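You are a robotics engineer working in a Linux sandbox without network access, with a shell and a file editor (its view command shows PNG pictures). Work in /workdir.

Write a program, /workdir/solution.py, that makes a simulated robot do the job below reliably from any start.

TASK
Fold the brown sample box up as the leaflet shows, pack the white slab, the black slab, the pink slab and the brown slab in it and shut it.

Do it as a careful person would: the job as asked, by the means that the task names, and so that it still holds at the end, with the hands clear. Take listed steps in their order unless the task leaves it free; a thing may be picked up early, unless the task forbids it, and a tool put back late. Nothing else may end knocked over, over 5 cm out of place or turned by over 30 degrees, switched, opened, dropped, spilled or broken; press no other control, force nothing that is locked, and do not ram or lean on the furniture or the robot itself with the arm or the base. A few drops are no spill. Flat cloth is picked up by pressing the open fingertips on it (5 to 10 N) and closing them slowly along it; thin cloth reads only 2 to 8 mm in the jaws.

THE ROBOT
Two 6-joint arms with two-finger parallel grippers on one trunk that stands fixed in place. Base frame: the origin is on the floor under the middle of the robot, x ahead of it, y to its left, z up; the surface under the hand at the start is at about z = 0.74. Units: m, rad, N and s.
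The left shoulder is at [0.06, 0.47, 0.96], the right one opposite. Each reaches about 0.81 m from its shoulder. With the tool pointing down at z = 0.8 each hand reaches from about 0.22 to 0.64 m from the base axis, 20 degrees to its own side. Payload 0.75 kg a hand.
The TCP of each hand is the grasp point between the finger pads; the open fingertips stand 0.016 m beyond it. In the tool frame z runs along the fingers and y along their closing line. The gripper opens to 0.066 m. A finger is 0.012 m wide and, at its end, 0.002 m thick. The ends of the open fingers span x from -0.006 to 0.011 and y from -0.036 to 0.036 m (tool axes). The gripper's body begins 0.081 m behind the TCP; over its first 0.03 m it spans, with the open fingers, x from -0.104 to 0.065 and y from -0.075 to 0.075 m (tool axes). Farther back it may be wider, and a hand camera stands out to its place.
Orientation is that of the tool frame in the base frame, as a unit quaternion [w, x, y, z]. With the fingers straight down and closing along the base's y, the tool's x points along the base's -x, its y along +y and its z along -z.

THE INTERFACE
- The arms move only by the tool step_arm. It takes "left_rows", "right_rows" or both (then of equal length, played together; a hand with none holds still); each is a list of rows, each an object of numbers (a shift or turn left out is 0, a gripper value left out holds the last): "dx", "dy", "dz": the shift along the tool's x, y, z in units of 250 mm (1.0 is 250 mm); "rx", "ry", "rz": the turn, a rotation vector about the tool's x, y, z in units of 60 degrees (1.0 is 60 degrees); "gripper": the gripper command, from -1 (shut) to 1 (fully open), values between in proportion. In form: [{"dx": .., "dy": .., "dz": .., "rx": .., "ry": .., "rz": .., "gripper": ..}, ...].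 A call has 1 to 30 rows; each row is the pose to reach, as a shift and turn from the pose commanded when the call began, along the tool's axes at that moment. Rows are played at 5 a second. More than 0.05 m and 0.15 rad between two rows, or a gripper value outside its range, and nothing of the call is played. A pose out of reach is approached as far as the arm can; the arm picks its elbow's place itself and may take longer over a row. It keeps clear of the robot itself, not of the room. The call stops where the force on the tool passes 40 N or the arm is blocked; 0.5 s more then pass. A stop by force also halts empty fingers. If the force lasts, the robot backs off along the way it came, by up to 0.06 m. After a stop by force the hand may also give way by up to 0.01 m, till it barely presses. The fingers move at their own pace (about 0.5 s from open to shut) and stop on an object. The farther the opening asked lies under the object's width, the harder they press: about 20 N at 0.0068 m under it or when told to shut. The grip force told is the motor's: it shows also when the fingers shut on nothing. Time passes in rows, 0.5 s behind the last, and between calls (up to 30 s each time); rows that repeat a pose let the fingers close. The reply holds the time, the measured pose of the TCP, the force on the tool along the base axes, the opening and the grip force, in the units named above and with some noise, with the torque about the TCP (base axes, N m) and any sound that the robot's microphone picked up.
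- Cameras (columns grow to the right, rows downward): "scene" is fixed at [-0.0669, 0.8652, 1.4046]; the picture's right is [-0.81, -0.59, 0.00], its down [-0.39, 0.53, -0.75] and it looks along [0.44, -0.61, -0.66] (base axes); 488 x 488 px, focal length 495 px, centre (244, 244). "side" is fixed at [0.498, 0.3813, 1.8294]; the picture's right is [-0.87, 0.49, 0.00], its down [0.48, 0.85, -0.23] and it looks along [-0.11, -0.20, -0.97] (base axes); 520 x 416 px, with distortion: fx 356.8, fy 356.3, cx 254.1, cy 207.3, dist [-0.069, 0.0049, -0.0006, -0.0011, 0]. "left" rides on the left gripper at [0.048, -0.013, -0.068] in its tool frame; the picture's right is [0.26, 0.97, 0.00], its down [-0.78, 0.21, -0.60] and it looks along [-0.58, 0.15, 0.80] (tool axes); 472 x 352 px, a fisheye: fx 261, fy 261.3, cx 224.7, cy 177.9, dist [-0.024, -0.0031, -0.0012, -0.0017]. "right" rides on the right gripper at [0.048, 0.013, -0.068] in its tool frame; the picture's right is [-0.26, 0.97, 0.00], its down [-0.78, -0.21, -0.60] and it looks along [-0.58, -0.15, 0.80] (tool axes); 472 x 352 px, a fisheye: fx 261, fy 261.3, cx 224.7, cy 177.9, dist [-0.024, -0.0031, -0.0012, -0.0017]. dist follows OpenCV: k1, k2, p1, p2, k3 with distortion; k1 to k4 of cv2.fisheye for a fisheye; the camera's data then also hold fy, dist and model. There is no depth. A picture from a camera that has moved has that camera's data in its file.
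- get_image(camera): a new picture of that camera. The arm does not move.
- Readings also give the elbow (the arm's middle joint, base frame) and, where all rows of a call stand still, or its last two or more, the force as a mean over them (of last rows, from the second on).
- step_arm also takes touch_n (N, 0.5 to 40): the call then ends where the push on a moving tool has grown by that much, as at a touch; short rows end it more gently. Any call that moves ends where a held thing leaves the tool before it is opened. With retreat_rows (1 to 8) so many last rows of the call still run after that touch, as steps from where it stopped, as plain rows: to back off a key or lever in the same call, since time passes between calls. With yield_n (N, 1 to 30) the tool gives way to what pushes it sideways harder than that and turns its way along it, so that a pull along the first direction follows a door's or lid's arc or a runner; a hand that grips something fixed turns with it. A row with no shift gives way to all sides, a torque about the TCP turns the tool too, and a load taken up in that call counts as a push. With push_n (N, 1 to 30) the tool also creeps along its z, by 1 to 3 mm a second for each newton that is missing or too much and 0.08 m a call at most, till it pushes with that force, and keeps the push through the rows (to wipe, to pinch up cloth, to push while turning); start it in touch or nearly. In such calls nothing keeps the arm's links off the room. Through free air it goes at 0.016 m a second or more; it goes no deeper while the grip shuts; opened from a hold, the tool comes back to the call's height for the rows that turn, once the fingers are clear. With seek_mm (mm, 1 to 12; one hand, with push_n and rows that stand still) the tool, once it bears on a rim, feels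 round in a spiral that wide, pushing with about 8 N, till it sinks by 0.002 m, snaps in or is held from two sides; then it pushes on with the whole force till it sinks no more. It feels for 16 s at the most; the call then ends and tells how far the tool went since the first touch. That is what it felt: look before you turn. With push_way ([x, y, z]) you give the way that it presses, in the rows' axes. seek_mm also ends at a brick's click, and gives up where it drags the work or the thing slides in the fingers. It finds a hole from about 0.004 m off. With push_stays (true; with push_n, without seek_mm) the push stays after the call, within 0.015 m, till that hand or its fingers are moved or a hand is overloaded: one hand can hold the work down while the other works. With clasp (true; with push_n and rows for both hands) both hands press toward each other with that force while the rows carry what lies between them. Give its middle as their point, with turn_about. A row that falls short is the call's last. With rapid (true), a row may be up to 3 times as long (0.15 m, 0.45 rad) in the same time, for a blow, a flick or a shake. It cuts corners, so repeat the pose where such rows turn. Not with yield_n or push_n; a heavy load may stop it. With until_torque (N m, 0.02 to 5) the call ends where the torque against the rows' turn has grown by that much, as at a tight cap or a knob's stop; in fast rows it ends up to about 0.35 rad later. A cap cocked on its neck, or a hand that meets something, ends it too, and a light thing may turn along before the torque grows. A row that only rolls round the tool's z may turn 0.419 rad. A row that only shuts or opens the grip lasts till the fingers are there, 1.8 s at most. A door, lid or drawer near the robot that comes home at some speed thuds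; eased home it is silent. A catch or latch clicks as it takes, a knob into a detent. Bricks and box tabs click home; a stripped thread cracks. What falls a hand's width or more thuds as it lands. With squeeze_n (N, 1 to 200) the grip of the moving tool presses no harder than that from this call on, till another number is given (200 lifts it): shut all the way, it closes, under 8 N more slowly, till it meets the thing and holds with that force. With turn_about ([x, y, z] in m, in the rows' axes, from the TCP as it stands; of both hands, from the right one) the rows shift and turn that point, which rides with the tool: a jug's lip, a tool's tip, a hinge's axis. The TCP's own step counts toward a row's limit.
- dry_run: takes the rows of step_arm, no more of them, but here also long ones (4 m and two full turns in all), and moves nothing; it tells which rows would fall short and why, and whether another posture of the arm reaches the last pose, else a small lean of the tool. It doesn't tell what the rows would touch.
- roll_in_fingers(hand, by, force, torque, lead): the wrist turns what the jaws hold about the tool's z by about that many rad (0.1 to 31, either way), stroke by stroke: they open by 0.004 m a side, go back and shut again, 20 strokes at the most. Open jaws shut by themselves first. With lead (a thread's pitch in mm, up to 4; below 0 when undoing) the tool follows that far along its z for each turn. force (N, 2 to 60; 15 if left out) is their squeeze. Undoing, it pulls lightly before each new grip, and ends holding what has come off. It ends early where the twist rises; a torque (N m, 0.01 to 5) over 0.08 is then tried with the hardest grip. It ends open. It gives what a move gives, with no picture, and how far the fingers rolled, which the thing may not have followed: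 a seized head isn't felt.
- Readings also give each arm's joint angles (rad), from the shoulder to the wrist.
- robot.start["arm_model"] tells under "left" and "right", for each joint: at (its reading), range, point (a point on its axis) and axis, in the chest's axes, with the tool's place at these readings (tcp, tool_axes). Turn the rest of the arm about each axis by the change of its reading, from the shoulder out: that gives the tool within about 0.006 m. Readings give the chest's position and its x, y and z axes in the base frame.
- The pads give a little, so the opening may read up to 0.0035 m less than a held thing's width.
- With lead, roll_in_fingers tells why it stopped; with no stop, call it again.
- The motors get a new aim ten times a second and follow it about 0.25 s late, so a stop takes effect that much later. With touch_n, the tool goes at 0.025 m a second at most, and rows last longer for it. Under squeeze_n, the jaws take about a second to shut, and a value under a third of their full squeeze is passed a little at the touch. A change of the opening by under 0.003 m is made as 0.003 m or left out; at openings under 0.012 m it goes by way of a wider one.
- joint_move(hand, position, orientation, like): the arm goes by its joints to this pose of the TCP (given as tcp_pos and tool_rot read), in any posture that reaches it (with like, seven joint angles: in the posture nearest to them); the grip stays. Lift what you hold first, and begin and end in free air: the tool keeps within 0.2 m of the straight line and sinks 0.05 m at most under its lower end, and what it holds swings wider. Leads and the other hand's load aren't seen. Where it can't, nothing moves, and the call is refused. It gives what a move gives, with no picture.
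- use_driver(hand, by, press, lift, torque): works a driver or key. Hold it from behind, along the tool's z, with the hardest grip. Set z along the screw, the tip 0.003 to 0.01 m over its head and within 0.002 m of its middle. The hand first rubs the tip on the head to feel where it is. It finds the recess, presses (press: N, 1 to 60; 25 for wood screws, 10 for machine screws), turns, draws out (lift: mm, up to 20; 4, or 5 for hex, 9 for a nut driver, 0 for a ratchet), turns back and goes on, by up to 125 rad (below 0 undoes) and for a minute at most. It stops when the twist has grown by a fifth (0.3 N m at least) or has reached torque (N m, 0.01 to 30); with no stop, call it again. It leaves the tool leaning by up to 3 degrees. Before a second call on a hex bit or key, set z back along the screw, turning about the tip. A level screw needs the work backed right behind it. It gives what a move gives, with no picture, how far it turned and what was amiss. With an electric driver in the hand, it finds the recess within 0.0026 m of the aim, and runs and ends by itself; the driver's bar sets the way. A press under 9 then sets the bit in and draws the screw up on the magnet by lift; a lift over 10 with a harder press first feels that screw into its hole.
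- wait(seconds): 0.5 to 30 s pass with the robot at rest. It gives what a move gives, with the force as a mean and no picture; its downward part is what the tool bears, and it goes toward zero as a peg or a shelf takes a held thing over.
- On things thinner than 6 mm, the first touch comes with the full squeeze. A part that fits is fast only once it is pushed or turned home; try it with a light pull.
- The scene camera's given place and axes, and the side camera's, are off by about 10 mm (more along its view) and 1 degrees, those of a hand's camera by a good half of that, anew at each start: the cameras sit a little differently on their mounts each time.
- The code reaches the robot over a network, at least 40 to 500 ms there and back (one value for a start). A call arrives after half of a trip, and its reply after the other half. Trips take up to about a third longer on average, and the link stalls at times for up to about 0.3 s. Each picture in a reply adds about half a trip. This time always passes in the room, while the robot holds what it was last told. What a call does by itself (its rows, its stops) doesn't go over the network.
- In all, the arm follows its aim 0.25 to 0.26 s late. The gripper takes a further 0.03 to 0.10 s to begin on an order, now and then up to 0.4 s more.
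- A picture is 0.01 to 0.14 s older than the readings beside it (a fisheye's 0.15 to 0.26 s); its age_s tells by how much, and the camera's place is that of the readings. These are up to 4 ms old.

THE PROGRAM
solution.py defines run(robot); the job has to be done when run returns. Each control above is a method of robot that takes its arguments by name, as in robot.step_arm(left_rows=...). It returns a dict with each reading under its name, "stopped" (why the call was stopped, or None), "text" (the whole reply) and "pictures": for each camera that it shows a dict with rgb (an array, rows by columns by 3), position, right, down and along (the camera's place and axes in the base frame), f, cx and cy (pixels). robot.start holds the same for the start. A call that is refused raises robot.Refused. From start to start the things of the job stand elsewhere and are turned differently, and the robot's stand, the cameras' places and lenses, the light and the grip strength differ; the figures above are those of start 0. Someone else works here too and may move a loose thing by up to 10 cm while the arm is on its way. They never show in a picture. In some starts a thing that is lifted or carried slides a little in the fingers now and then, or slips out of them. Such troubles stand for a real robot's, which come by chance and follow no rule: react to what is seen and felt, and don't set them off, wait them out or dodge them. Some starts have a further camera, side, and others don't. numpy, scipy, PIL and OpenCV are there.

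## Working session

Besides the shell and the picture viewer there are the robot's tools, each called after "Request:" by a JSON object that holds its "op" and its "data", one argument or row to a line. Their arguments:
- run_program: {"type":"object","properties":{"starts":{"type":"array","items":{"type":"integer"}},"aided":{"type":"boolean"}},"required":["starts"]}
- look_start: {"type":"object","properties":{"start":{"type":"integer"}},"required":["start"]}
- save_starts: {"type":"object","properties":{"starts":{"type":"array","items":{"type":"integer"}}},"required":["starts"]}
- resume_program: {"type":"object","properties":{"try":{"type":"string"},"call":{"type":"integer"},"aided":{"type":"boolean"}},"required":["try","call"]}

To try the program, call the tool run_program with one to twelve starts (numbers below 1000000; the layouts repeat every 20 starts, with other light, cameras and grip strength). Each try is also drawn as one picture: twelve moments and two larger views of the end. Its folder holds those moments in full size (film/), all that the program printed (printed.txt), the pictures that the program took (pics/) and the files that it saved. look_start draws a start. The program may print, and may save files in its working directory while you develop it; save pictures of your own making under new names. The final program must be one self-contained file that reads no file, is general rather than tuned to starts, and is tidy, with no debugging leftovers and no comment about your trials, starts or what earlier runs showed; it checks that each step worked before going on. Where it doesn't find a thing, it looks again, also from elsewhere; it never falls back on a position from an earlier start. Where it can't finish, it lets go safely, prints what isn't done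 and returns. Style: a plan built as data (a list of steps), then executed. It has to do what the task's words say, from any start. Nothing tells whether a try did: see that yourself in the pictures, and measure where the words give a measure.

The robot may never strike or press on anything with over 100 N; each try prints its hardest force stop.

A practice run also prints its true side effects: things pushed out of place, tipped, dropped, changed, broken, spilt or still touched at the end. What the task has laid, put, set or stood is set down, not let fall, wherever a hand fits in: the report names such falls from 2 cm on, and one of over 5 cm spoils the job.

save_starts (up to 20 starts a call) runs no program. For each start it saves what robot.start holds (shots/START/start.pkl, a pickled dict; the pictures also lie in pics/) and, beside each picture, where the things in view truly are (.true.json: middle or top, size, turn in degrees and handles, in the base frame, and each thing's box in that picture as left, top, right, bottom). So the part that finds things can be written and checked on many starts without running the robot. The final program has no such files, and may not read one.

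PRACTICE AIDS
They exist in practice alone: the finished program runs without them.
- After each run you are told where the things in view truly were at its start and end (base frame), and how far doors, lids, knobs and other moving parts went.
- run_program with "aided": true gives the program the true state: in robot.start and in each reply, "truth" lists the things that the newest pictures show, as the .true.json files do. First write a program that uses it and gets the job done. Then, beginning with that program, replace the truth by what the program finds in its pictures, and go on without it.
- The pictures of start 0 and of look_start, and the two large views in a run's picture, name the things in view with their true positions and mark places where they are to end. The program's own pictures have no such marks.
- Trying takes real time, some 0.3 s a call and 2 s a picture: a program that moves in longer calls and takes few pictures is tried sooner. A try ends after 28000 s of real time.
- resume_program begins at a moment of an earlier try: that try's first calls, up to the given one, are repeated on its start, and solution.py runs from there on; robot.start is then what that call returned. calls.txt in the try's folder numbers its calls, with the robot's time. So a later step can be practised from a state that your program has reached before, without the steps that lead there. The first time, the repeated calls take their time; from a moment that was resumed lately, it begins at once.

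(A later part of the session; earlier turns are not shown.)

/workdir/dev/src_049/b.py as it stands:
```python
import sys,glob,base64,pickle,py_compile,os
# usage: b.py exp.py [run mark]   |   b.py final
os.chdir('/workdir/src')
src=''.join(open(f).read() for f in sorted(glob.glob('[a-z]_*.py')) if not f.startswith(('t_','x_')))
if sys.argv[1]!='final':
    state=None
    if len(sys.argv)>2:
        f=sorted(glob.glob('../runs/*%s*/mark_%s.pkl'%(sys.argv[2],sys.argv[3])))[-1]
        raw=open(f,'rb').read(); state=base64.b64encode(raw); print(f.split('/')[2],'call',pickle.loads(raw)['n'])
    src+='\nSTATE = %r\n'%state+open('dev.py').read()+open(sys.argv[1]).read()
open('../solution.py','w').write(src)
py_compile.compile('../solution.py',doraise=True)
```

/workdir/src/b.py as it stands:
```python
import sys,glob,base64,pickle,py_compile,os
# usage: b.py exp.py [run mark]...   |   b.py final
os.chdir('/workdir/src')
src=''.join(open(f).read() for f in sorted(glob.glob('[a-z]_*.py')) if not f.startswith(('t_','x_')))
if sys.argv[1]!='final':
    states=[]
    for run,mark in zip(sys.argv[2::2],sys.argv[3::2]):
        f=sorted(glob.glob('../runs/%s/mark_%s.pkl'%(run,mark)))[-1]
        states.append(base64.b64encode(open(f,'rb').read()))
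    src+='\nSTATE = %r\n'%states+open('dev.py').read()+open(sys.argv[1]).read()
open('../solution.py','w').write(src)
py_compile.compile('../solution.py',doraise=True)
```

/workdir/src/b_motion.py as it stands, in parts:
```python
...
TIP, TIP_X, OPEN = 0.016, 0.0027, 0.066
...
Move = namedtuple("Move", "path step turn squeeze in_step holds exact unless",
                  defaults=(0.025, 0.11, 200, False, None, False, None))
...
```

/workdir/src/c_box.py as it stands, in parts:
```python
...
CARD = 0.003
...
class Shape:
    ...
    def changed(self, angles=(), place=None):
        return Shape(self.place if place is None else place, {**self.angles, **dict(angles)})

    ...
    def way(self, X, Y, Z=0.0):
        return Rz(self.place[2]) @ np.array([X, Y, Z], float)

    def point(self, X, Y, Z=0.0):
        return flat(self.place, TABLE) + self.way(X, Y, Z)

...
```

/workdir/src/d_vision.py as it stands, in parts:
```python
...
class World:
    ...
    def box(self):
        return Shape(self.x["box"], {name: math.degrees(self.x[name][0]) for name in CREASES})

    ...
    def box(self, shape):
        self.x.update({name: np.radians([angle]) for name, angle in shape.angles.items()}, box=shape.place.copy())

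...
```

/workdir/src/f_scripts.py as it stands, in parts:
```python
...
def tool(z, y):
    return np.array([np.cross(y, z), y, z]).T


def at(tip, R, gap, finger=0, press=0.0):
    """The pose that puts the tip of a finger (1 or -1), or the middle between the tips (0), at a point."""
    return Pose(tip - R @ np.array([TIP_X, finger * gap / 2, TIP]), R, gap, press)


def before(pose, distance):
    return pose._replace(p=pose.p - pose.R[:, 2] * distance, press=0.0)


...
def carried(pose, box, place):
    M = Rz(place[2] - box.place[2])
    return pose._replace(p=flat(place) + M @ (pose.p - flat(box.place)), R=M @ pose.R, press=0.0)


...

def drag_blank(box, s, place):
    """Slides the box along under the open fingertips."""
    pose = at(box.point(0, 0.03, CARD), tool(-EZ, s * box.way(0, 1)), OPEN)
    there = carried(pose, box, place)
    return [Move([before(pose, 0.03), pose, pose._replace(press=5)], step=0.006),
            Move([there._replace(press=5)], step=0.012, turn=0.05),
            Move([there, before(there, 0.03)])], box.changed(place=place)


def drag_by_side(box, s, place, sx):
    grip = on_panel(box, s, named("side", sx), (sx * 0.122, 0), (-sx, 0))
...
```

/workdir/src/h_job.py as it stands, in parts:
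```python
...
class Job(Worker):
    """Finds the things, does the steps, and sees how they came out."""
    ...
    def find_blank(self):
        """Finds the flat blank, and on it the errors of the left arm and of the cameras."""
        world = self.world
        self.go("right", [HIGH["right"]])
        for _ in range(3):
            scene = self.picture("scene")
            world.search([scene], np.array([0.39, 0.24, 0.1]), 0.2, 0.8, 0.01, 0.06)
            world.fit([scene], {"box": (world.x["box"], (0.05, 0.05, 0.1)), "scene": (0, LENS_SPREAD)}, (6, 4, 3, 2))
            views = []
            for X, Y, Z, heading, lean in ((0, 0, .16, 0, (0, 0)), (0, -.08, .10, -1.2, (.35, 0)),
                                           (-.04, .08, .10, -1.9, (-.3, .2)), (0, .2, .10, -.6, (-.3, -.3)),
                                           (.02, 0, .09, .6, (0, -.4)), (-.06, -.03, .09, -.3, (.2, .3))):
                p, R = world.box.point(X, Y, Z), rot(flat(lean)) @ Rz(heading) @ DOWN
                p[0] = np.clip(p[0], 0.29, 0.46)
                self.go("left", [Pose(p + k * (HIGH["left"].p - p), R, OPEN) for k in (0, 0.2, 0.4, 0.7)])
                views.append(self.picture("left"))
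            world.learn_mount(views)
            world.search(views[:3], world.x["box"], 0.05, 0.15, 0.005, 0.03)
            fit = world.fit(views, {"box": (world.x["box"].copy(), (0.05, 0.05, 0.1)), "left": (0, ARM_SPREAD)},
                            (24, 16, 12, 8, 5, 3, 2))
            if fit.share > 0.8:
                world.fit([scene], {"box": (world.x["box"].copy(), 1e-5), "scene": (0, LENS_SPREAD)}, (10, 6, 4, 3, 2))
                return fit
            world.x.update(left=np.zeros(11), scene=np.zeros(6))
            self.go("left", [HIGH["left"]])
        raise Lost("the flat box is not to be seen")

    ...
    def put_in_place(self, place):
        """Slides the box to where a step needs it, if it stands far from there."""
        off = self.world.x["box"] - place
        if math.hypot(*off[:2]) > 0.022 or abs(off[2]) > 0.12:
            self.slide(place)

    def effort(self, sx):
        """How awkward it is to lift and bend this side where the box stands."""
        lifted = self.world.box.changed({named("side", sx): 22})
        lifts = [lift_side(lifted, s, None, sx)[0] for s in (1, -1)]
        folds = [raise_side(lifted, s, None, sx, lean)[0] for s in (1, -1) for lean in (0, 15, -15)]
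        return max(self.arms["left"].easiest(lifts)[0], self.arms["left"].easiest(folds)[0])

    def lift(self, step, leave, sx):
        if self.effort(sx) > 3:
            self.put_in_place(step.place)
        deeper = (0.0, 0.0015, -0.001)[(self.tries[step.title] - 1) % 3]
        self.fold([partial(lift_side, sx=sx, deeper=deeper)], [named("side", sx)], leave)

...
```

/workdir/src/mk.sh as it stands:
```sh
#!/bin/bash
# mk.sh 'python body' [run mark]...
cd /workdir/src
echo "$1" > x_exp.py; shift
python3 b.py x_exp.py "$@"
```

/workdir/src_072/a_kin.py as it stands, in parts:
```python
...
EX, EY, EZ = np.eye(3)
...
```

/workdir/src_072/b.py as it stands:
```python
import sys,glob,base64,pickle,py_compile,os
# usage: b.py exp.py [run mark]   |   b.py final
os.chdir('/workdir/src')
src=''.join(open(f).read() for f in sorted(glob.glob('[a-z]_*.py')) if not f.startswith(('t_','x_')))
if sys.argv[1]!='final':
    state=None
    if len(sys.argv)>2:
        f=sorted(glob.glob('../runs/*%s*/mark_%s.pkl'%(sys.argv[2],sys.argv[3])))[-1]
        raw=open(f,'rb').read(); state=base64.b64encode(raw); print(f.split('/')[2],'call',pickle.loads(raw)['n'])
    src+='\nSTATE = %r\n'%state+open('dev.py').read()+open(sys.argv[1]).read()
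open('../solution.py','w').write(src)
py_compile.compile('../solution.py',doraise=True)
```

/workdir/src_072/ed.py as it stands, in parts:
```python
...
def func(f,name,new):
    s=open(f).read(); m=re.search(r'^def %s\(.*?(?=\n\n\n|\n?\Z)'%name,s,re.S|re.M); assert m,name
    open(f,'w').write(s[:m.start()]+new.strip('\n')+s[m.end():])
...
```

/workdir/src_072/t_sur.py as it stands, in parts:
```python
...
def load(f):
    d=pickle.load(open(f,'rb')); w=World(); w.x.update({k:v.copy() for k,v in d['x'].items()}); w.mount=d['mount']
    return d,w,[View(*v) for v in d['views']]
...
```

```bash
cd /workdir/src
cat lib.py; cat t_job.py; cat > t_eff.py <<'E'
from lib import *
import pickle
class R: start=pickle.load(open('/workdir/shots/0/start.pkl','rb')); Refused=Exception
J=Job(R)
for yaw in (-50,-25,0,20,37,60):
    print('yaw',yaw)
    for x in (.30,.34,.38,.42,.46):
        out=[]
        for y in (.15,.2,.25,.3,.35,.4):
            J.world.box=J.world.box.changed(place=(x,y,math.radians(yaw))); out.append(min(99,J.effort(1)))
        print(' ',x,' '.join('%4.1f'%v for v in out))
E
python3 b.py final; time python3 t_eff.py
```

```text
import glob as _g, pickle, sys
STATE=None; OFFLINE=True
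exec(compile(''.join(open(f).read() for f in sorted(_g.glob('/workdir/src/[a-z]_*.py')) if not f.split('/')[-1].startswith(('t_','x_')))+open('/workdir/src/dev.py').read(),'lib','exec'))
class Fake:
    """kinematic stand-in for the robot"""
    class Refused(Exception): pass
    def __init__(s,n=11): s.start=pickle.load(open(f'/workdir/shots/{n}/start.pkl','rb'))
def fake(n=11):
    W=Job(Fake(n)); W.rows=0
    def play(hand,move):
        a=W.arms[hand]; r=a.rows(move); W.rows+=len(r); a.last=r[-1]; a.q=a.last.q; W.track+=[x.q for x in r]
    def travel(hand,q):
        a=W.arms[hand]; a.last=a.row(a.last,q,a.last.gap,0.); a.q=q
    W.track=[]; W.body.play,W.body.travel=play,travel; W.at_start=lambda c:None
    return W
# kinematic check of the whole job with a blind stand-in robot
from lib import *
import json,glob
from multiprocessing import Pool
def one(n):
    rng=np.random.default_rng(n); out=[]
    T={t['name']:t for f in glob.glob(f'../shots/{n%20}/pics/*.true.json') for t in json.load(open(f))['things']}; b=T['brown sample box']
    W=fake(n%20); W.world.x['left']=rng.normal(size=11)*ARM_SPREAD*[.1,.7,.7,1,1,1,.1,.1,.5,1,1]
    W.world.box=W.world.box.changed(place=np.array((*b['centre'][:2],np.radians(b['yaw'])))+rng.normal(size=3)*[.008,.008,.02])
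    W.picture=lambda c:None; W.look_closely=lambda:True; W.see_slab=lambda h,n:0
    def settle(v,g,l): W.world.box=g[0].changed(place=g[0].place+rng.normal(size=3)*[.003,.003,.02]); return Fit(1,1)
    W.world.settle=settle
    for k in SLABS: W.world.x[k]=lying(T[k+' slab']['centre'],BOARD,np.radians(T[k+' slab']['yaw']))
    t=time.time(); steps=plan()
    try: W.go('right',[HIGH['right']]); execute(W,steps); return n,'ok',W.rows,round(time.time()-t)
    except (Failed,Lost) as e: return n,str(e)
if __name__=='__main__':
    for r in Pool(2).map(one,map(int,sys.argv[1:])): print(r)
yaw -50
  0.3  1.6  1.2  1.0  0.9  0.8  0.7
  0.34 99.0  5.4  4.9  4.8  4.7  4.7
  0.38 99.0 99.0  9.3  8.9  8.7  8.7
  0.42 99.0 99.0 99.0 13.7 13.3 13.0
  0.46 99.0 99.0 99.0 99.0 99.0 99.0
yaw -25
  0.3  2.0  1.1  1.3  2.0  1.0  0.8
  0.34  2.0  1.0  1.5  2.5  2.8  2.6
  0.38 99.0  5.1  6.1  6.9  6.7  6.5
  0.42 99.0 99.0 99.0 11.2 10.8 10.6
  0.46 99.0 99.0 99.0 99.0 99.0 15.4
yaw 0
  0.3  0.6  0.9  1.1  1.8  1.1  1.9
  0.34  0.6  0.9  1.1  1.6  0.7  1.6
  0.38  0.9  0.9  1.1  1.7  0.8  1.8
  0.42 99.0  3.9  3.5  3.9  3.1  4.0
  0.46 99.0 99.0 99.0 99.0  8.1  8.2
yaw 20
  0.3 45.1 45.2 45.4 45.9 47.6 46.8
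  0.34  0.4  0.5  0.7  0.9  1.2  1.7
  0.38  0.4  0.5  0.6  1.0  1.1  1.7
  0.42  4.0  4.0  4.0  4.1  3.2  3.4
  0.46  7.5  7.1  7.0  7.0  6.9  6.9
yaw 37
  0.3 99.0 99.0 99.0 99.0 99.0 99.0
  0.34 39.4 39.4 39.5 39.7 40.0 40.5
  0.38  0.4  0.4  0.5  0.6  0.8  0.9
  0.42  2.8  2.8  2.9  3.1  3.3  1.9
  0.46  6.8  6.8  6.8  7.0  7.1  5.1
yaw 60
  0.3 99.0 99.0 99.0 99.0 99.0 99.0
  0.34 91.4 91.4 91.4 91.5 91.7 91.9
  0.38 11.4 11.4 11.4 11.5 11.5 11.7
  0.42  0.3  0.3  0.3  0.4  0.4  0.5
  0.46  2.3  2.3  2.3  2.4  2.4  2.5
real	0m15.115s
user	0m15.262s
sys	0m0.035s
```

```bash
cd /workdir/src; /workdir/e.sh <<'E'
func('f_scripts.py','drag_blank','''def drag_blank(box, s, place):
    """Slides the blank along under the open fingertips. They slip a little and cannot turn it, so it goes to where
    its far side is in reach as it is turned."""
    place = np.array([0.35 + 0.065 * box.place[2], 0.29, box.place[2]])
    pose = at(box.point(0, 0.05, CARD), tool(-EZ, s * box.way(0, 1)), OPEN)
    there = carried(pose, box, place + 0.15 * (place - box.place))
    return [Move([before(pose, 0.03), pose, pose._replace(press=11)], step=0.006),
            Move([there._replace(press=11)], step=0.008),
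            Move([there, before(there, 0.03)])], box.changed(place=place)
''')
sub('h_job.py','''        if self.effort(sx) > 3:
            self.put_in_place(step.place)
''','''        for _ in range(3):
            if self.effort(sx) < 3:
                break
            self.put_in_place(step.place)
''')
E
timeout 500 python3 t_job.py 5 14 10 15; ./mk.sh "TRIES=4"
```

```text
Trouble at 'bend the near side up': the left hand has no room to work there
(5, 'ok', 2744, 6)
(14, 'ok', 2692, 6)
(10, 'ok', 2681, 6)
(15, 'ok', 2731, 6)
```

Request:
{"op": "run_program", "data": {
  "starts": [21,23,25,28,29,30,32,34,35,38,39,20],
  "aided": true
}}

```text
start 21: the program ran to its end; ended at 1541 s after 832 calls; force stops 0; side effects: none; picture: runs/080_start21/film.png
truly, at the start (base frame, m): brown sample box middle [0.377, 0.18, 0.741], turned 2.0 degrees; white slab middle [0.346, -0.196, 0.759], turned 1.0 degrees; brown sample box inside top [0.377, 0.182, 0.743], turned 2.0 degrees; black slab middle [0.436, -0.198, 0.759], turned -4.0 degrees; pink slab middle [0.348, -0.091, 0.759], turned -2.0 degrees; brown slab middle [0.438, -0.093, 0.759], turned 3.0 degrees; brown sample box front wall middle [0.38, 0.058, 0.741], turned to -0.0 degrees (shut 90.0, open 0.0); brown sample box wall top middle [0.381, 0.029, 0.741], turned to -0.0 degrees (shut 90.0, open 0.0); brown sample box left front ear middle [0.263, 0.055, 0.741], turned to -0.0 degrees (shut 90.0, open 0.0); brown sample box inner wall middle [0.382, 0.001, 0.741], turned to 0.0 degrees (shut 90.0, open 0.0); brown sample box left side middle [0.26, 0.177, 0.741], turned to 0.0 degrees (shut 90.0, open 0.0); brown sample box right front ear middle [0.497, 0.061, 0.741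], turned to -0.0 degrees (shut 90.0, open 0.0); sample job board middle [0.392, -0.145, 0.744], turned -1.0 degrees; brown sample box right side middle [0.494, 0.184, 0.741], turned to 0.0 degrees (shut 90.0, open 0.0); brown sample box back wall middle [0.373, 0.303, 0.741], turned to -0.0 degrees (shut 90.0, open 0.0); brown sample box left back ear middle [0.257, 0.299, 0.741], turned to 0.0 degrees (shut 90.0, open 0.0)
truly, at the end (base frame, m): brown sample box middle [0.38, 0.252, 0.741], turned 2.0 degrees; white slab middle [0.415, 0.297, 0.753], turned 2.0 degrees; brown sample box inside top [0.38, 0.254, 0.743], turned 2.0 degrees; black slab middle [0.342, 0.297, 0.753], turned 1.0 degrees; pink slab middle [0.416, 0.217, 0.753], turned 2.0 degrees; brown slab middle [0.345, 0.216, 0.753], turned 2.0 degrees; brown sample box wall top middle [0.383, 0.159, 0.793], turned to 90.4 degrees (shut 90.0, open 0.0); brown sample box right front ear middle [0.446, 0.161, 0.767], turned to 89.6 degrees (shut 90.0, open 0.0); brown sample box right lid wing middle [0.466, 0.259, 0.769], turned to 91.9 degrees (shut 90.0, open 0.0); brown sample box right side middle [0.472, 0.255, 0.767], turned to 89.6 degrees (shut 90.0, open 0.0); brown sample box lid middle [0.38, 0.259, 0.789], turned to 94.4 degrees (shut 90.0, open 0.0); brown sample box inner wall middle [0.383, 0.163, 0.767], turned to 88.8 degrees (shut 90.0, open 0.0); brown sample box front wall middle [0.383, 0.155, 0.767], turned to 89.4 degrees (shut 90.0, open 0.0); brown sample box lid flap middle [0.383, 0.167, 0.765], turned to 85.3 degrees (shut 90.0, open 0.0); brown sample box left front ear middle [0.321, 0.157, 0.767], turned to 89.6 degrees (shut 90.0, open 0.0); brown sample box back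 wall middle [0.377, 0.35, 0.767], turned to 87.6 degrees (shut 90.0, open 0.0)
truly, parts that move: brown sample box front wall turns from 90 (shut) to 0 (open) degrees: -0 at the start, -0.3 to 100.1 on the way, 89.4 at the end; brown sample box wall top turns from 90 (shut) to 0 (open) degrees: -0 at the start, -0 to 97.3 on the way, 90.4 at the end; brown sample box left front ear turns from 90 (shut) to 0 (open) degrees: -0 at the start, -1.2 to 159.5 on the way, 89.6 at the end; brown sample box inner wall turns from 90 (shut) to 0 (open) degrees: 0 at the start, 0 to 109.9 on the way, 88.8 at the end; brown sample box left side turns from 90 (shut) to 0 (open) degrees: 0 at the start, 0 to 91.7 on the way, 89.6 at the end; brown sample box right front ear turns from 90 (shut) to 0 (open) degrees: -0 at the start, -4.1 to 160.5 on the way, 89.6 at the end; brown sample box right side turns from 90 (shut) to 0 (open) degrees: 0 at the start, 0 to 124.3 on the way, 89.6 at the end; brown sample box back wall turns from 90 (shut) to 0 (open) degrees: -0 at the start, -2.7 to 87.6 on the way, 87.6 at the end
Trouble at 'fetch the pink slab': @697 w 1 (right hand): the held thing left the tool; the commanded pose is now the measured one
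DONE 832 calls 1918 s

start 23: the program ran to its end; ended at 1584 s after 836 calls; force stops 0; side effects: none; picture: runs/080_start23/film.png
truly, at the start (base frame, m): brown sample box middle [0.413, 0.29, 0.741], turned 6.0 degrees; white slab middle [0.481, -0.088, 0.759], turned -40.0 degrees; brown sample box inside top [0.413, 0.292, 0.743], turned 6.0 degrees; black slab middle [0.548, -0.148, 0.759], turned -45.0 degrees; pink slab middle [0.551, -0.01, 0.759], turned -43.0 degrees; brown slab middle [0.618, -0.069, 0.759], turned -38.0 degrees; sample job board middle [0.549, -0.079, 0.744], turned -42.0 degrees; brown sample box left front ear middle [0.308, 0.157, 0.741], turned to -0.0 degrees (shut 90.0, open 0.0); brown sample box inner wall middle [0.43, 0.112, 0.741], turned to 0.0 degrees (shut 90.0, open 0.0); brown sample box left side middle [0.297, 0.279, 0.741], turned to 0.0 degrees (shut 90.0, open 0.0); brown sample box front wall middle [0.425, 0.169, 0.741], turned to -0.0 degrees (shut 90.0, open 0.0); brown sample box wall top middle [0.428, 0.14, 0.741], turned to -0.0 degrees (shut 90.0, open 0.0); brown sample box left back ear middle [0.285, 0.4, 0.741], turned to 0.0 degrees (shut 90.0, open 0.0); brown sample box right front ear middle [0.541, 0.18, 0.741], turned to -0.0 degrees (shut 90.0, open 0.0); brown sample box right side middle [0.53, 0.302, 0.741], turned to 0.0 degrees (shut 90.0, open 0.0); brown sample box back wall middle [0.401, 0.412, 0.741], turned to -0.0 degrees (shut 90.0, open 0.0)
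truly, at the end (base frame, m): brown sample box middle [0.38, 0.245, 0.741], turned 2.0 degrees; white slab middle [0.416, 0.293, 0.753], turned 2.0 degrees; brown sample box inside top [0.38, 0.247, 0.743], turned 2.0 degrees; black slab middle [0.341, 0.289, 0.753], turned 2.0 degrees; pink slab middle [0.417, 0.212, 0.753], turned 2.0 degrees; brown slab middle [0.618, -0.069, 0.759], turned -38.0 degrees; brown sample box wall top middle [0.384, 0.152, 0.793], turned to 89.9 degrees (shut 90.0, open 0.0); brown sample box front wall middle [0.384, 0.148, 0.767], turned to 89.4 degrees (shut 90.0, open 0.0); brown sample box inner wall middle [0.383, 0.156, 0.767], turned to 89.3 degrees (shut 90.0, open 0.0); brown sample box left side middle [0.288, 0.242, 0.767], turned to 89.1 degrees (shut 90.0, open 0.0); brown sample box right front ear middle [0.446, 0.154, 0.767], turned to 89.6 degrees (shut 90.0, open 0.0); brown sample box right side middle [0.472, 0.248, 0.767], turned to 89.1 degrees (shut 90.0, open 0.0); brown sample box left back ear middle [0.313, 0.34, 0.767], turned to 82.9 degrees (shut 90.0, open 0.0); sample job board middle [0.549, -0.079, 0.744], turned -42.0 degrees; brown sample box right back ear middle [0.441, 0.344, 0.767], turned to 83.0 degrees (shut 90.0, open 0.0); brown sample box back wall middle [0.376, 0.366, 0.751], turned to 21.0 degrees (shut 90.0, open 0.0)
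truly, parts that move: brown sample box left front ear turns from 90 (shut) to 0 (open) degrees: -0 at the start, -1.4 to 159.7 on the way, 89.6 at the end; brown sample box inner wall turns from 90 (shut) to 0 (open) degrees: 0 at the start, 0 to 109.4 on the way, 89.3 at the end; brown sample box left side turns from 90 (shut) to 0 (open) degrees: 0 at the start, 0 to 91.7 on the way, 89.1 at the end; brown sample box front wall turns from 90 (shut) to 0 (open) degrees: -0 at the start, -0 to 99.9 on the way, 89.4 at the end; brown sample box wall top turns from 90 (shut) to 0 (open) degrees: -0 at the start, -0 to 94.3 on the way, 89.9 at the end; brown sample box left back ear turns from 90 (shut) to 0 (open) degrees: 0 at the start, -2.4 to 159.8 on the way, 82.9 at the end; brown sample box right front ear turns from 90 (shut) to 0 (open) degrees: -0 at the start, -5 to 159.3 on the way, 89.6 at the end; brown sample box right side turns from 90 (shut) to 0 (open) degrees: 0 at the start, 0 to 123.1 on the way, 89.1 at the end
Trouble at 'pack the white slab': @630 the left hand's jaws stand at 0.0 mm
STOPPED the brown slab is not to be seen
836 calls 1904 s

start 25: the program ran to its end; ended at 1583 s after 836 calls; force stops 0; side effects: none; picture: runs/080_start25/film.png
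truly, at the start (base frame, m): brown sample box middle [0.466, 0.305, 0.741], turned 33.0 degrees; white slab middle [0.469, -0.196, 0.759], turned 67.0 degrees; brown sample box inside top [0.465, 0.307, 0.743], turned 33.0 degrees; black slab middle [0.507, -0.115, 0.759], turned 62.0 degrees; pink slab middle [0.374, -0.152, 0.759], turned 64.0 degrees; brown slab middle [0.412, -0.07, 0.759], turned 69.0 degrees; sample job board middle [0.441, -0.134, 0.744], turned 65.0 degrees; brown sample box left side middle [0.368, 0.242, 0.741], turned to 0.0 degrees (shut 90.0, open 0.0); brown sample box left back ear middle [0.302, 0.344, 0.741], turned to 0.0 degrees (shut 90.0, open 0.0); brown sample box left front ear middle [0.434, 0.139, 0.741], turned to -0.0 degrees (shut 90.0, open 0.0); brown sample box back wall middle [0.4, 0.408, 0.741], turned to -0.0 degrees (shut 90.0, open 0.0); brown sample box front wall middle [0.532, 0.202, 0.741], turned to -0.0 degrees (shut 90.0, open 0.0); brown sample box wall top middle [0.548, 0.178, 0.741], turned to -0.0 degrees (shut 90.0, open 0.0); brown sample box inner wall middle [0.563, 0.154, 0.741], turned to 0.0 degrees (shut 90.0, open 0.0); brown sample box left lid wing middle [0.245, 0.451, 0.741], turned to 0.0 degrees (shut 90.0, open 0.0); brown sample box right side middle [0.565, 0.369, 0.741], turned to 0.0 degrees (shut 90.0, open 0.0)
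truly, at the end (base frame, m): brown sample box middle [0.383, 0.242, 0.741], turned 1.0 degrees; white slab middle [0.419, 0.288, 0.753], turned 1.0 degrees; brown sample box inside top [0.383, 0.244, 0.743], turned 1.0 degrees; black slab middle [0.347, 0.287, 0.753], turned 1.0 degrees; pink slab middle [0.419, 0.208, 0.753], turned 1.0 degrees; brown slab middle [0.348, 0.207, 0.753], turned 0.0 degrees; brown sample box wall top middle [0.384, 0.149, 0.793], turned to 89.7 degrees (shut 90.0, open 0.0); brown sample box right front ear middle [0.446, 0.15, 0.767], turned to 89.6 degrees (shut 90.0, open 0.0); brown sample box right lid wing middle [0.469, 0.248, 0.769], turned to 92.2 degrees (shut 90.0, open 0.0); brown sample box right side middle [0.474, 0.243, 0.767], turned to 89.6 degrees (shut 90.0, open 0.0); brown sample box lid middle [0.383, 0.249, 0.789], turned to 94.4 degrees (shut 90.0, open 0.0); brown sample box inner wall middle [0.384, 0.152, 0.767], turned to 89.5 degrees (shut 90.0, open 0.0); brown sample box lid flap middle [0.384, 0.157, 0.765], turned to 85.4 degrees (shut 90.0, open 0.0); brown sample box front wall middle [0.384, 0.145, 0.767], turned to 89.4 degrees (shut 90.0, open 0.0); brown sample box right back ear middle [0.444, 0.336, 0.767], turned to 89.6 degrees (shut 90.0, open 0.0); brown sample box left front ear middle [0.322, 0.148, 0.767], turned to 89.6 degrees (shut 90.0, open 0.0)
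truly, parts that move: brown sample box left side turns from 90 (shut) to 0 (open) degrees: 0 at the start, 0 to 91.6 on the way, 89.6 at the end; brown sample box left back ear turns from 90 (shut) to 0 (open) degrees: 0 at the start, -1.7 to 157 on the way, 89.6 at the end; brown sample box left front ear turns from 90 (shut) to 0 (open) degrees: -0 at the start, -1.3 to 159.3 on the way, 89.6 at the end; brown sample box back wall turns from 90 (shut) to 0 (open) degrees: -0 at the start, -2.7 to 87.7 on the way, 87.7 at the end; brown sample box front wall turns from 90 (shut) to 0 (open) degrees: -0 at the start, -0 to 97.8 on the way, 89.4 at the end; brown sample box wall top turns from 90 (shut) to 0 (open) degrees: -0 at the start, -0 to 89.8 on the way, 89.7 at the end; brown sample box inner wall turns from 90 (shut) to 0 (open) degrees: 0 at the start, 0 to 108.3 on the way, 89.5 at the end; brown sample box left lid wing turns from 90 (shut) to 0 (open) degrees: 0 at the start, 0 to 172 on the way, 89.9 at the end
DONE 836 calls 1969 s

start 28: the program ran to its end; ended at 1425 s after 820 calls; force stops 0; side effects: none; picture: runs/080_start28/film.png
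truly, at the start (base frame, m): brown sample box middle [0.35, 0.343, 0.741], turned 21.0 degrees; white slab middle [0.51, -0.096, 0.759], turned 80.0 degrees; brown sample box inside top [0.35, 0.345, 0.743], turned 21.0 degrees; black slab middle [0.529, -0.008, 0.759], turned 75.0 degrees; pink slab middle [0.408, -0.074, 0.759], turned 77.0 degrees; brown slab middle [0.427, 0.014, 0.759], turned 82.0 degrees; brown sample box right side middle [0.459, 0.386, 0.741], turned to 0.0 degrees (shut 90.0, open 0.0); brown sample box right back ear middle [0.415, 0.499, 0.741], turned to 0.0 degrees (shut 90.0, open 0.0); brown sample box right front ear middle [0.504, 0.272, 0.741], turned to -0.0 degrees (shut 90.0, open 0.0); box leaflet middle [0.699, 0.341, 0.873], turned -96.0 degrees; brown sample box back wall middle [0.306, 0.457, 0.741], turned to -0.0 degrees (shut 90.0, open 0.0); brown sample box front wall middle [0.395, 0.229, 0.741], turned to -0.0 degrees (shut 90.0, open 0.0); brown sample box wall top middle [0.405, 0.202, 0.741], turned to -0.0 degrees (shut 90.0, open 0.0); brown sample box inner wall middle [0.416, 0.176, 0.741], turned to 0.0 degrees (shut 90.0, open 0.0); sample job board middle [0.469, -0.041, 0.744], turned 78.0 degrees; brown sample box left side middle [0.241, 0.3, 0.741], turned to 0.0 degrees (shut 90.0, open 0.0)
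truly, at the end (base frame, m): brown sample box middle [0.387, 0.244, 0.741], turned 2.0 degrees; white slab middle [0.422, 0.289, 0.753], turned 2.0 degrees; brown sample box inside top [0.387, 0.246, 0.743], turned 2.0 degrees; black slab middle [0.351, 0.286, 0.753], turned -178.0 degrees; pink slab middle [0.424, 0.211, 0.753], turned 2.0 degrees; brown slab middle [0.353, 0.208, 0.753], turned -177.0 degrees; brown sample box wall top middle [0.39, 0.151, 0.793], turned to 89.7 degrees (shut 90.0, open 0.0); brown sample box right front ear middle [0.452, 0.153, 0.767], turned to 89.6 degrees (shut 90.0, open 0.0); brown sample box right lid wing middle [0.472, 0.252, 0.769], turned to 92.7 degrees (shut 90.0, open 0.0); brown sample box right side middle [0.478, 0.247, 0.767], turned to 89.6 degrees (shut 90.0, open 0.0); brown sample box lid middle [0.386, 0.251, 0.789], turned to 94.4 degrees (shut 90.0, open 0.0); brown sample box inner wall middle [0.39, 0.154, 0.767], turned to 89.6 degrees (shut 90.0, open 0.0); brown sample box front wall middle [0.39, 0.147, 0.767], turned to 89.4 degrees (shut 90.0, open 0.0); brown sample box lid flap middle [0.39, 0.159, 0.765], turned to 85.3 degrees (shut 90.0, open 0.0); brown sample box right back ear middle [0.446, 0.34, 0.767], turned to 89.6 degrees (shut 90.0, open 0.0); brown sample box left front ear middle [0.328, 0.149, 0.767], turned to 89.6 degrees (shut 90.0, open 0.0)
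truly, parts that move: brown sample box right side turns from 90 (shut) to 0 (open) degrees: 0 at the start, 0 to 125 on the way, 89.6 at the end; brown sample box right back ear turns from 90 (shut) to 0 (open) degrees: 0 at the start, -1.3 to 159 on the way, 89.6 at the end; brown sample box right front ear turns from 90 (shut) to 0 (open) degrees: -0 at the start, -3.5 to 160.6 on the way, 89.6 at the end; brown sample box back wall turns from 90 (shut) to 0 (open) degrees: -0 at the start, -2.7 to 87.6 on the way, 87.6 at the end; brown sample box front wall turns from 90 (shut) to 0 (open) degrees: -0 at the start, -0 to 92.9 on the way, 89.4 at the end; brown sample box wall top turns from 90 (shut) to 0 (open) degrees: -0 at the start, -0 to 97.3 on the way, 89.7 at the end; brown sample box inner wall turns from 90 (shut) to 0 (open) degrees: 0 at the start, 0 to 108 on the way, 89.6 at the end; brown sample box left side turns from 90 (shut) to 0 (open) degrees: 0 at the start, 0 to 91.7 on the way, 89.6 at the end
Trouble at 'fetch the brown slab': @730 the brown slab is not where it should be
DONE 820 calls 1826 s

start 29: the program ran to its end; ended at 1325 s after 820 calls; force stops 0; side effects: none; picture: runs/080_start29/film.png
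truly, at the start (base frame, m): brown sample box middle [0.429, 0.303, 0.741], turned 32.0 degrees; white slab middle [0.61, -0.147, 0.759], turned 122.0 degrees; brown sample box inside top [0.428, 0.304, 0.743], turned 32.0 degrees; black slab middle [0.565, -0.069, 0.759], turned 117.0 degrees; pink slab middle [0.519, -0.2, 0.759], turned 119.0 degrees; brown slab middle [0.474, -0.122, 0.759], turned 124.0 degrees; brown sample box left side middle [0.329, 0.241, 0.741], turned to 0.0 degrees (shut 90.0, open 0.0); brown sample box left front ear middle [0.393, 0.137, 0.741], turned to -0.0 degrees (shut 90.0, open 0.0); sample job board middle [0.543, -0.134, 0.744], turned 120.0 degrees; brown sample box front wall middle [0.493, 0.199, 0.741], turned to -0.0 degrees (shut 90.0, open 0.0); brown sample box left back ear middle [0.265, 0.345, 0.741], turned to 0.0 degrees (shut 90.0, open 0.0); brown sample box wall top middle [0.508, 0.174, 0.741], turned to -0.0 degrees (shut 90.0, open 0.0); brown sample box inner wall middle [0.523, 0.15, 0.741], turned to 0.0 degrees (shut 90.0, open 0.0); brown sample box back wall middle [0.364, 0.407, 0.741], turned to -0.0 degrees (shut 90.0, open 0.0); brown sample box right side middle [0.528, 0.364, 0.741], turned to 0.0 degrees (shut 90.0, open 0.0); brown sample box right front ear middle [0.592, 0.26, 0.741], turned to -0.0 degrees (shut 90.0, open 0.0)
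truly, at the end (base frame, m): brown sample box middle [0.38, 0.248, 0.741], turned 1.0 degrees; white slab middle [0.416, 0.294, 0.753], turned -179.0 degrees; brown sample box inside top [0.38, 0.25, 0.743], turned 1.0 degrees; black slab middle [0.343, 0.294, 0.753], turned -178.0 degrees; pink slab middle [0.415, 0.214, 0.753], turned -179.0 degrees; brown sample box wall top middle [0.381, 0.155, 0.793], turned to 90.0 degrees (shut 90.0, open 0.0); brown sample box right front ear middle [0.444, 0.156, 0.767], turned to 89.6 degrees (shut 90.0, open 0.0); brown sample box lid middle [0.38, 0.255, 0.789], turned to 94.4 degrees (shut 90.0, open 0.0); brown sample box inner wall middle [0.381, 0.158, 0.767], turned to 89.2 degrees (shut 90.0, open 0.0); brown sample box front wall middle [0.381, 0.151, 0.767], turned to 89.4 degrees (shut 90.0, open 0.0); brown sample box lid flap middle [0.381, 0.163, 0.765], turned to 85.3 degrees (shut 90.0, open 0.0); brown sample box right lid wing middle [0.466, 0.254, 0.769], turned to 92.0 degrees (shut 90.0, open 0.0); brown sample box right side middle [0.471, 0.25, 0.767], turned to 89.6 degrees (shut 90.0, open 0.0); brown sample box left front ear middle [0.319, 0.154, 0.767], turned to 89.6 degrees (shut 90.0, open 0.0); brown sample box left lid wing middle [0.293, 0.251, 0.769], turned to 90.0 degrees (shut 90.0, open 0.0); brown sample box right back ear middle [0.441, 0.343, 0.767], turned to 89.5 degrees (shut 90.0, open 0.0)
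truly, parts that move: brown sample box left side turns from 90 (shut) to 0 (open) degrees: 0 at the start, 0 to 91.6 on the way, 89.6 at the end; brown sample box left front ear turns from 90 (shut) to 0 (open) degrees: -0 at the start, -1.2 to 160 on the way, 89.6 at the end; brown sample box front wall turns from 90 (shut) to 0 (open) degrees: -0 at the start, -0 to 100.3 on the way, 89.4 at the end; brown sample box left back ear turns from 90 (shut) to 0 (open) degrees: 0 at the start, -1.2 to 159.5 on the way, 89.6 at the end; brown sample box wall top turns from 90 (shut) to 0 (open) degrees: -0 at the start, -0 to 96.7 on the way, 90 at the end; brown sample box inner wall turns from 90 (shut) to 0 (open) degrees: 0 at the start, 0 to 108.4 on the way, 89.2 at the end; brown sample box back wall turns from 90 (shut) to 0 (open) degrees: -0 at the start, -2.6 to 87.6 on the way, 87.6 at the end; brown sample box right side turns from 90 (shut) to 0 (open) degrees: 0 at the start, 0 to 124.4 on the way, 89.6 at the end
DONE 820 calls 1742 s

start 30: the program ran to its end; ended at 1486 s after 807 calls; force stops 0; side effects: none; picture: runs/080_start30/film.png
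truly, at the start (base frame, m): brown sample box middle [0.408, 0.19, 0.741], turned -11.0 degrees; white slab middle [0.507, -0.178, 0.759], turned 114.0 degrees; brown sample box inside top [0.408, 0.192, 0.743], turned -11.0 degrees; black slab middle [0.473, -0.094, 0.759], turned 109.0 degrees; pink slab middle [0.409, -0.217, 0.759], turned 111.0 degrees; brown slab middle [0.376, -0.134, 0.759], turned 116.0 degrees; brown sample box left front ear middle [0.269, 0.093, 0.741], turned to -0.0 degrees (shut 90.0, open 0.0); brown sample box front wall middle [0.384, 0.07, 0.741], turned to -0.0 degrees (shut 90.0, open 0.0); brown sample box left side middle [0.293, 0.213, 0.741], turned to 0.0 degrees (shut 90.0, open 0.0); brown sample box wall top middle [0.378, 0.042, 0.741], turned to -0.0 degrees (shut 90.0, open 0.0); brown sample box inner wall middle [0.373, 0.014, 0.741], turned to -0.0 degrees (shut 90.0, open 0.0); brown sample box right front ear middle [0.499, 0.047, 0.741], turned to -0.0 degrees (shut 90.0, open 0.0); brown sample box right side middle [0.523, 0.167, 0.741], turned to 0.0 degrees (shut 90.0, open 0.0); brown sample box left back ear middle [0.317, 0.333, 0.741], turned to 0.0 degrees (shut 90.0, open 0.0); brown sample box back wall middle [0.432, 0.31, 0.741], turned to -0.0 degrees (shut 90.0, open 0.0); sample job board middle [0.442, -0.156, 0.744], turned 112.0 degrees
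truly, at the end (base frame, m): brown sample box middle [0.393, 0.25, 0.741], turned 2.0 degrees; white slab middle [0.428, 0.299, 0.753], turned -179.0 degrees; brown sample box inside top [0.393, 0.252, 0.743], turned 2.0 degrees; black slab middle [0.359, 0.297, 0.753], turned -178.0 degrees; pink slab middle [0.43, 0.217, 0.753], turned -179.0 degrees; brown slab middle [0.358, 0.215, 0.753], turned -179.0 degrees; brown sample box left front ear middle [0.333, 0.155, 0.767], turned to 89.6 degrees (shut 90.0, open 0.0); brown sample box left side middle [0.301, 0.248, 0.767], turned to 89.3 degrees (shut 90.0, open 0.0); brown sample box wall top middle [0.396, 0.157, 0.793], turned to 89.8 degrees (shut 90.0, open 0.0); brown sample box inner wall middle [0.396, 0.161, 0.767], turned to 89.4 degrees (shut 90.0, open 0.0); brown sample box front wall middle [0.396, 0.154, 0.767], turned to 89.4 degrees (shut 90.0, open 0.0); brown sample box left back ear middle [0.327, 0.345, 0.767], turned to 84.1 degrees (shut 90.0, open 0.0); brown sample box right front ear middle [0.459, 0.159, 0.767], turned to 89.6 degrees (shut 90.0, open 0.0); brown sample box right side middle [0.485, 0.253, 0.767], turned to 89.1 degrees (shut 90.0, open 0.0); brown sample box back wall middle [0.389, 0.37, 0.752], turned to 23.4 degrees (shut 90.0, open 0.0); brown sample box right back ear middle [0.454, 0.349, 0.767], turned to 82.3 degrees (shut 90.0, open 0.0)
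truly, parts that move: brown sample box left front ear turns from 90 (shut) to 0 (open) degrees: -0 at the start, -1.5 to 158.7 on the way, 89.6 at the end; brown sample box front wall turns from 90 (shut) to 0 (open) degrees: -0 at the start, -0 to 94.9 on the way, 89.4 at the end; brown sample box left side turns from 90 (shut) to 0 (open) degrees: 0 at the start, 0 to 91.1 on the way, 89.3 at the end; brown sample box wall top turns from 90 (shut) to 0 (open) degrees: -0 at the start, -0 to 97.4 on the way, 89.8 at the end; brown sample box inner wall turns from 90 (shut) to 0 (open) degrees: -0 at the start, -0 to 107.7 on the way, 89.4 at the end; brown sample box right front ear turns from 90 (shut) to 0 (open) degrees: -0 at the start, -5 to 159.8 on the way, 89.6 at the end; brown sample box right side turns from 90 (shut) to 0 (open) degrees: 0 at the start, 0 to 124.2 on the way, 89.1 at the end; brown sample box left back ear turns from 90 (shut) to 0 (open) degrees: 0 at the start, -1.9 to 160.9 on the way, 84.1 at the end
STOPPED the brown slab is not to be seen
807 calls 1830 s

start 32: the program ran to its end; ended at 1353 s after 839 calls; force stops 0; side effects: none; picture: runs/080_start32/film.png
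truly, at the start (base frame, m): brown sample box middle [0.359, 0.355, 0.741], turned -24.0 degrees; white slab middle [0.387, -0.022, 0.759], turned -113.0 degrees; brown sample box inside top [0.36, 0.357, 0.743], turned -24.0 degrees; black slab middle [0.349, -0.104, 0.759], turned -118.0 degrees; pink slab middle [0.482, -0.067, 0.759], turned -116.0 degrees; brown slab middle [0.444, -0.149, 0.759], turned -111.0 degrees; sample job board middle [0.415, -0.085, 0.744], turned -115.0 degrees; brown sample box right side middle [0.465, 0.307, 0.741], turned to 0.0 degrees (shut 90.0, open 0.0); brown sample box right back ear middle [0.516, 0.418, 0.741], turned to 0.0 degrees (shut 90.0, open 0.0); brown sample box back wall middle [0.409, 0.467, 0.741], turned to -0.0 degrees (shut 90.0, open 0.0); brown sample box right front ear middle [0.415, 0.196, 0.741], turned to -0.0 degrees (shut 90.0, open 0.0); brown sample box front wall middle [0.308, 0.244, 0.741], turned to -0.0 degrees (shut 90.0, open 0.0); brown sample box wall top middle [0.296, 0.218, 0.741], turned to -0.0 degrees (shut 90.0, open 0.0); brown sample box left side middle [0.252, 0.404, 0.741], turned to 0.0 degrees (shut 90.0, open 0.0); brown sample box right lid wing middle [0.557, 0.532, 0.741], turned to 0.0 degrees (shut 90.0, open 0.0); box leaflet middle [0.743, 0.237, 0.873], turned -105.0 degrees
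truly, at the end (base frame, m): brown sample box middle [0.383, 0.247, 0.741], turned 1.0 degrees; white slab middle [0.42, 0.292, 0.753], turned 180.0 degrees; brown sample box inside top [0.383, 0.249, 0.743], turned 1.0 degrees; black slab middle [0.345, 0.292, 0.753], turned -180.0 degrees; pink slab middle [0.418, 0.211, 0.753], turned 180.0 degrees; brown slab middle [0.348, 0.211, 0.753], turned -180.0 degrees; brown sample box wall top middle [0.384, 0.153, 0.793], turned to 87.8 degrees (shut 90.0, open 0.0); brown sample box right front ear middle [0.446, 0.154, 0.767], turned to 89.6 degrees (shut 90.0, open 0.0); brown sample box right lid wing middle [0.469, 0.252, 0.769], turned to 92.7 degrees (shut 90.0, open 0.0); brown sample box right side middle [0.474, 0.248, 0.767], turned to 89.6 degrees (shut 90.0, open 0.0); brown sample box lid middle [0.383, 0.254, 0.789], turned to 94.4 degrees (shut 90.0, open 0.0); brown sample box inner wall middle [0.384, 0.157, 0.768], turned to 91.4 degrees (shut 90.0, open 0.0); brown sample box front wall middle [0.384, 0.15, 0.767], turned to 89.4 degrees (shut 90.0, open 0.0); brown sample box lid flap middle [0.384, 0.162, 0.765], turned to 85.4 degrees (shut 90.0, open 0.0); brown sample box right back ear middle [0.445, 0.341, 0.767], turned to 89.6 degrees (shut 90.0, open 0.0); brown sample box left front ear middle [0.321, 0.153, 0.767], turned to 89.6 degrees (shut 90.0, open 0.0)
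truly, parts that move: brown sample box right side turns from 90 (shut) to 0 (open) degrees: 0 at the start, -0.1 to 123.9 on the way, 89.6 at the end; brown sample box right back ear turns from 90 (shut) to 0 (open) degrees: 0 at the start, -1.3 to 155.2 on the way, 89.6 at the end; brown sample box back wall turns from 90 (shut) to 0 (open) degrees: -0 at the start, -2.7 to 87.7 on the way, 87.7 at the end; brown sample box right front ear turns from 90 (shut) to 0 (open) degrees: -0 at the start, -1.5 to 159.7 on the way, 89.6 at the end; brown sample box front wall turns from 90 (shut) to 0 (open) degrees: -0 at the start, -0 to 93.2 on the way, 89.4 at the end; brown sample box wall top turns from 90 (shut) to 0 (open) degrees: -0 at the start, -0 to 97.4 on the way, 87.8 at the end; brown sample box left side turns from 90 (shut) to 0 (open) degrees: 0 at the start, 0 to 91.5 on the way, 89.6 at the end; brown sample box right lid wing turns from 90 (shut) to 0 (open) degrees: 0 at the start, -1.2 to 172 on the way, 92.7 at the end
DONE 839 calls 1760 s

start 34: the program ran to its end; ended at 1383 s after 881 calls; force stops 0; side effects: none; picture: runs/080_start34/film.png
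truly, at the start (base frame, m): brown sample box middle [0.361, 0.11, 0.741], turned -11.0 degrees; white slab middle [0.476, -0.19, 0.759], turned -114.0 degrees; brown sample box inside top [0.362, 0.111, 0.743], turned -11.0 degrees; black slab middle [0.436, -0.271, 0.759], turned -119.0 degrees; pink slab middle [0.57, -0.236, 0.759], turned -117.0 degrees; brown slab middle [0.531, -0.317, 0.759], turned -112.0 degrees; brown sample box left front ear middle [0.224, 0.011, 0.741], turned to -0.0 degrees (shut 90.0, open 0.0); brown sample box front wall middle [0.339, -0.01, 0.741], turned to -0.0 degrees (shut 90.0, open 0.0); brown sample box left side middle [0.246, 0.132, 0.741], turned to 0.0 degrees (shut 90.0, open 0.0); brown sample box wall top middle [0.333, -0.039, 0.741], turned to -0.0 degrees (shut 90.0, open 0.0); brown sample box inner wall middle [0.328, -0.067, 0.741], turned to 0.0 degrees (shut 90.0, open 0.0); sample job board middle [0.503, -0.254, 0.744], turned -116.0 degrees; brown sample box right front ear middle [0.453, -0.033, 0.741], turned to -0.0 degrees (shut 90.0, open 0.0); brown sample box right side middle [0.477, 0.088, 0.741], turned to 0.0 degrees (shut 90.0, open 0.0); brown sample box left back ear middle [0.269, 0.251, 0.741], turned to 0.0 degrees (shut 90.0, open 0.0); brown sample box back wall middle [0.384, 0.23, 0.741], turned to -0.0 degrees (shut 90.0, open 0.0)
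truly, at the end (base frame, m): brown sample box middle [0.372, 0.254, 0.741], turned 1.0 degrees; white slab middle [0.408, 0.299, 0.753], turned -179.0 degrees; brown sample box inside top [0.372, 0.255, 0.743], turned 1.0 degrees; black slab middle [0.334, 0.301, 0.753], turned -179.0 degrees; pink slab middle [0.409, 0.216, 0.753], turned 1.0 degrees; brown slab middle [0.338, 0.22, 0.753], turned -179.0 degrees; brown sample box wall top middle [0.374, 0.16, 0.793], turned to 87.7 degrees (shut 90.0, open 0.0); brown sample box right lid wing middle [0.459, 0.259, 0.769], turned to 90.3 degrees (shut 90.0, open 0.0); brown sample box right side middle [0.464, 0.255, 0.767], turned to 89.6 degrees (shut 90.0, open 0.0); brown sample box right front ear middle [0.436, 0.161, 0.767], turned to 89.6 degrees (shut 90.0, open 0.0); brown sample box lid middle [0.372, 0.261, 0.789], turned to 94.4 degrees (shut 90.0, open 0.0); brown sample box inner wall middle [0.374, 0.164, 0.768], turned to 91.5 degrees (shut 90.0, open 0.0); brown sample box lid flap middle [0.374, 0.168, 0.765], turned to 85.4 degrees (shut 90.0, open 0.0); brown sample box front wall middle [0.374, 0.157, 0.767], turned to 89.4 degrees (shut 90.0, open 0.0); brown sample box right back ear middle [0.434, 0.348, 0.767], turned to 89.6 degrees (shut 90.0, open 0.0); brown sample box left front ear middle [0.311, 0.159, 0.767], turned to 89.6 degrees (shut 90.0, open 0.0)
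truly, parts that move: brown sample box left front ear turns from 90 (shut) to 0 (open) degrees: -0 at the start, -1.3 to 160.6 on the way, 89.6 at the end; brown sample box front wall turns from 90 (shut) to 0 (open) degrees: -0 at the start, -0 to 100.5 on the way, 89.4 at the end; brown sample box left side turns from 90 (shut) to 0 (open) degrees: 0 at the start, 0 to 91.6 on the way, 89.6 at the end; brown sample box wall top turns from 90 (shut) to 0 (open) degrees: -0 at the start, -0 to 97.3 on the way, 87.7 at the end; brown sample box inner wall turns from 90 (shut) to 0 (open) degrees: 0 at the start, 0 to 108.6 on the way, 91.5 at the end; brown sample box right front ear turns from 90 (shut) to 0 (open) degrees: -0 at the start, -2.9 to 161.1 on the way, 89.6 at the end; brown sample box right side turns from 90 (shut) to 0 (open) degrees: 0 at the start, 0 to 119.4 on the way, 89.6 at the end; brown sample box left back ear turns from 90 (shut) to 0 (open) degrees: 0 at the start, -1.3 to 161.6 on the way, 89.6 at the end
DONE 881 calls 1800 s

start 35: the program ran to its end; ended at 1679 s after 860 calls; force stops 0; side effects: none; picture: runs/080_start35/film.png
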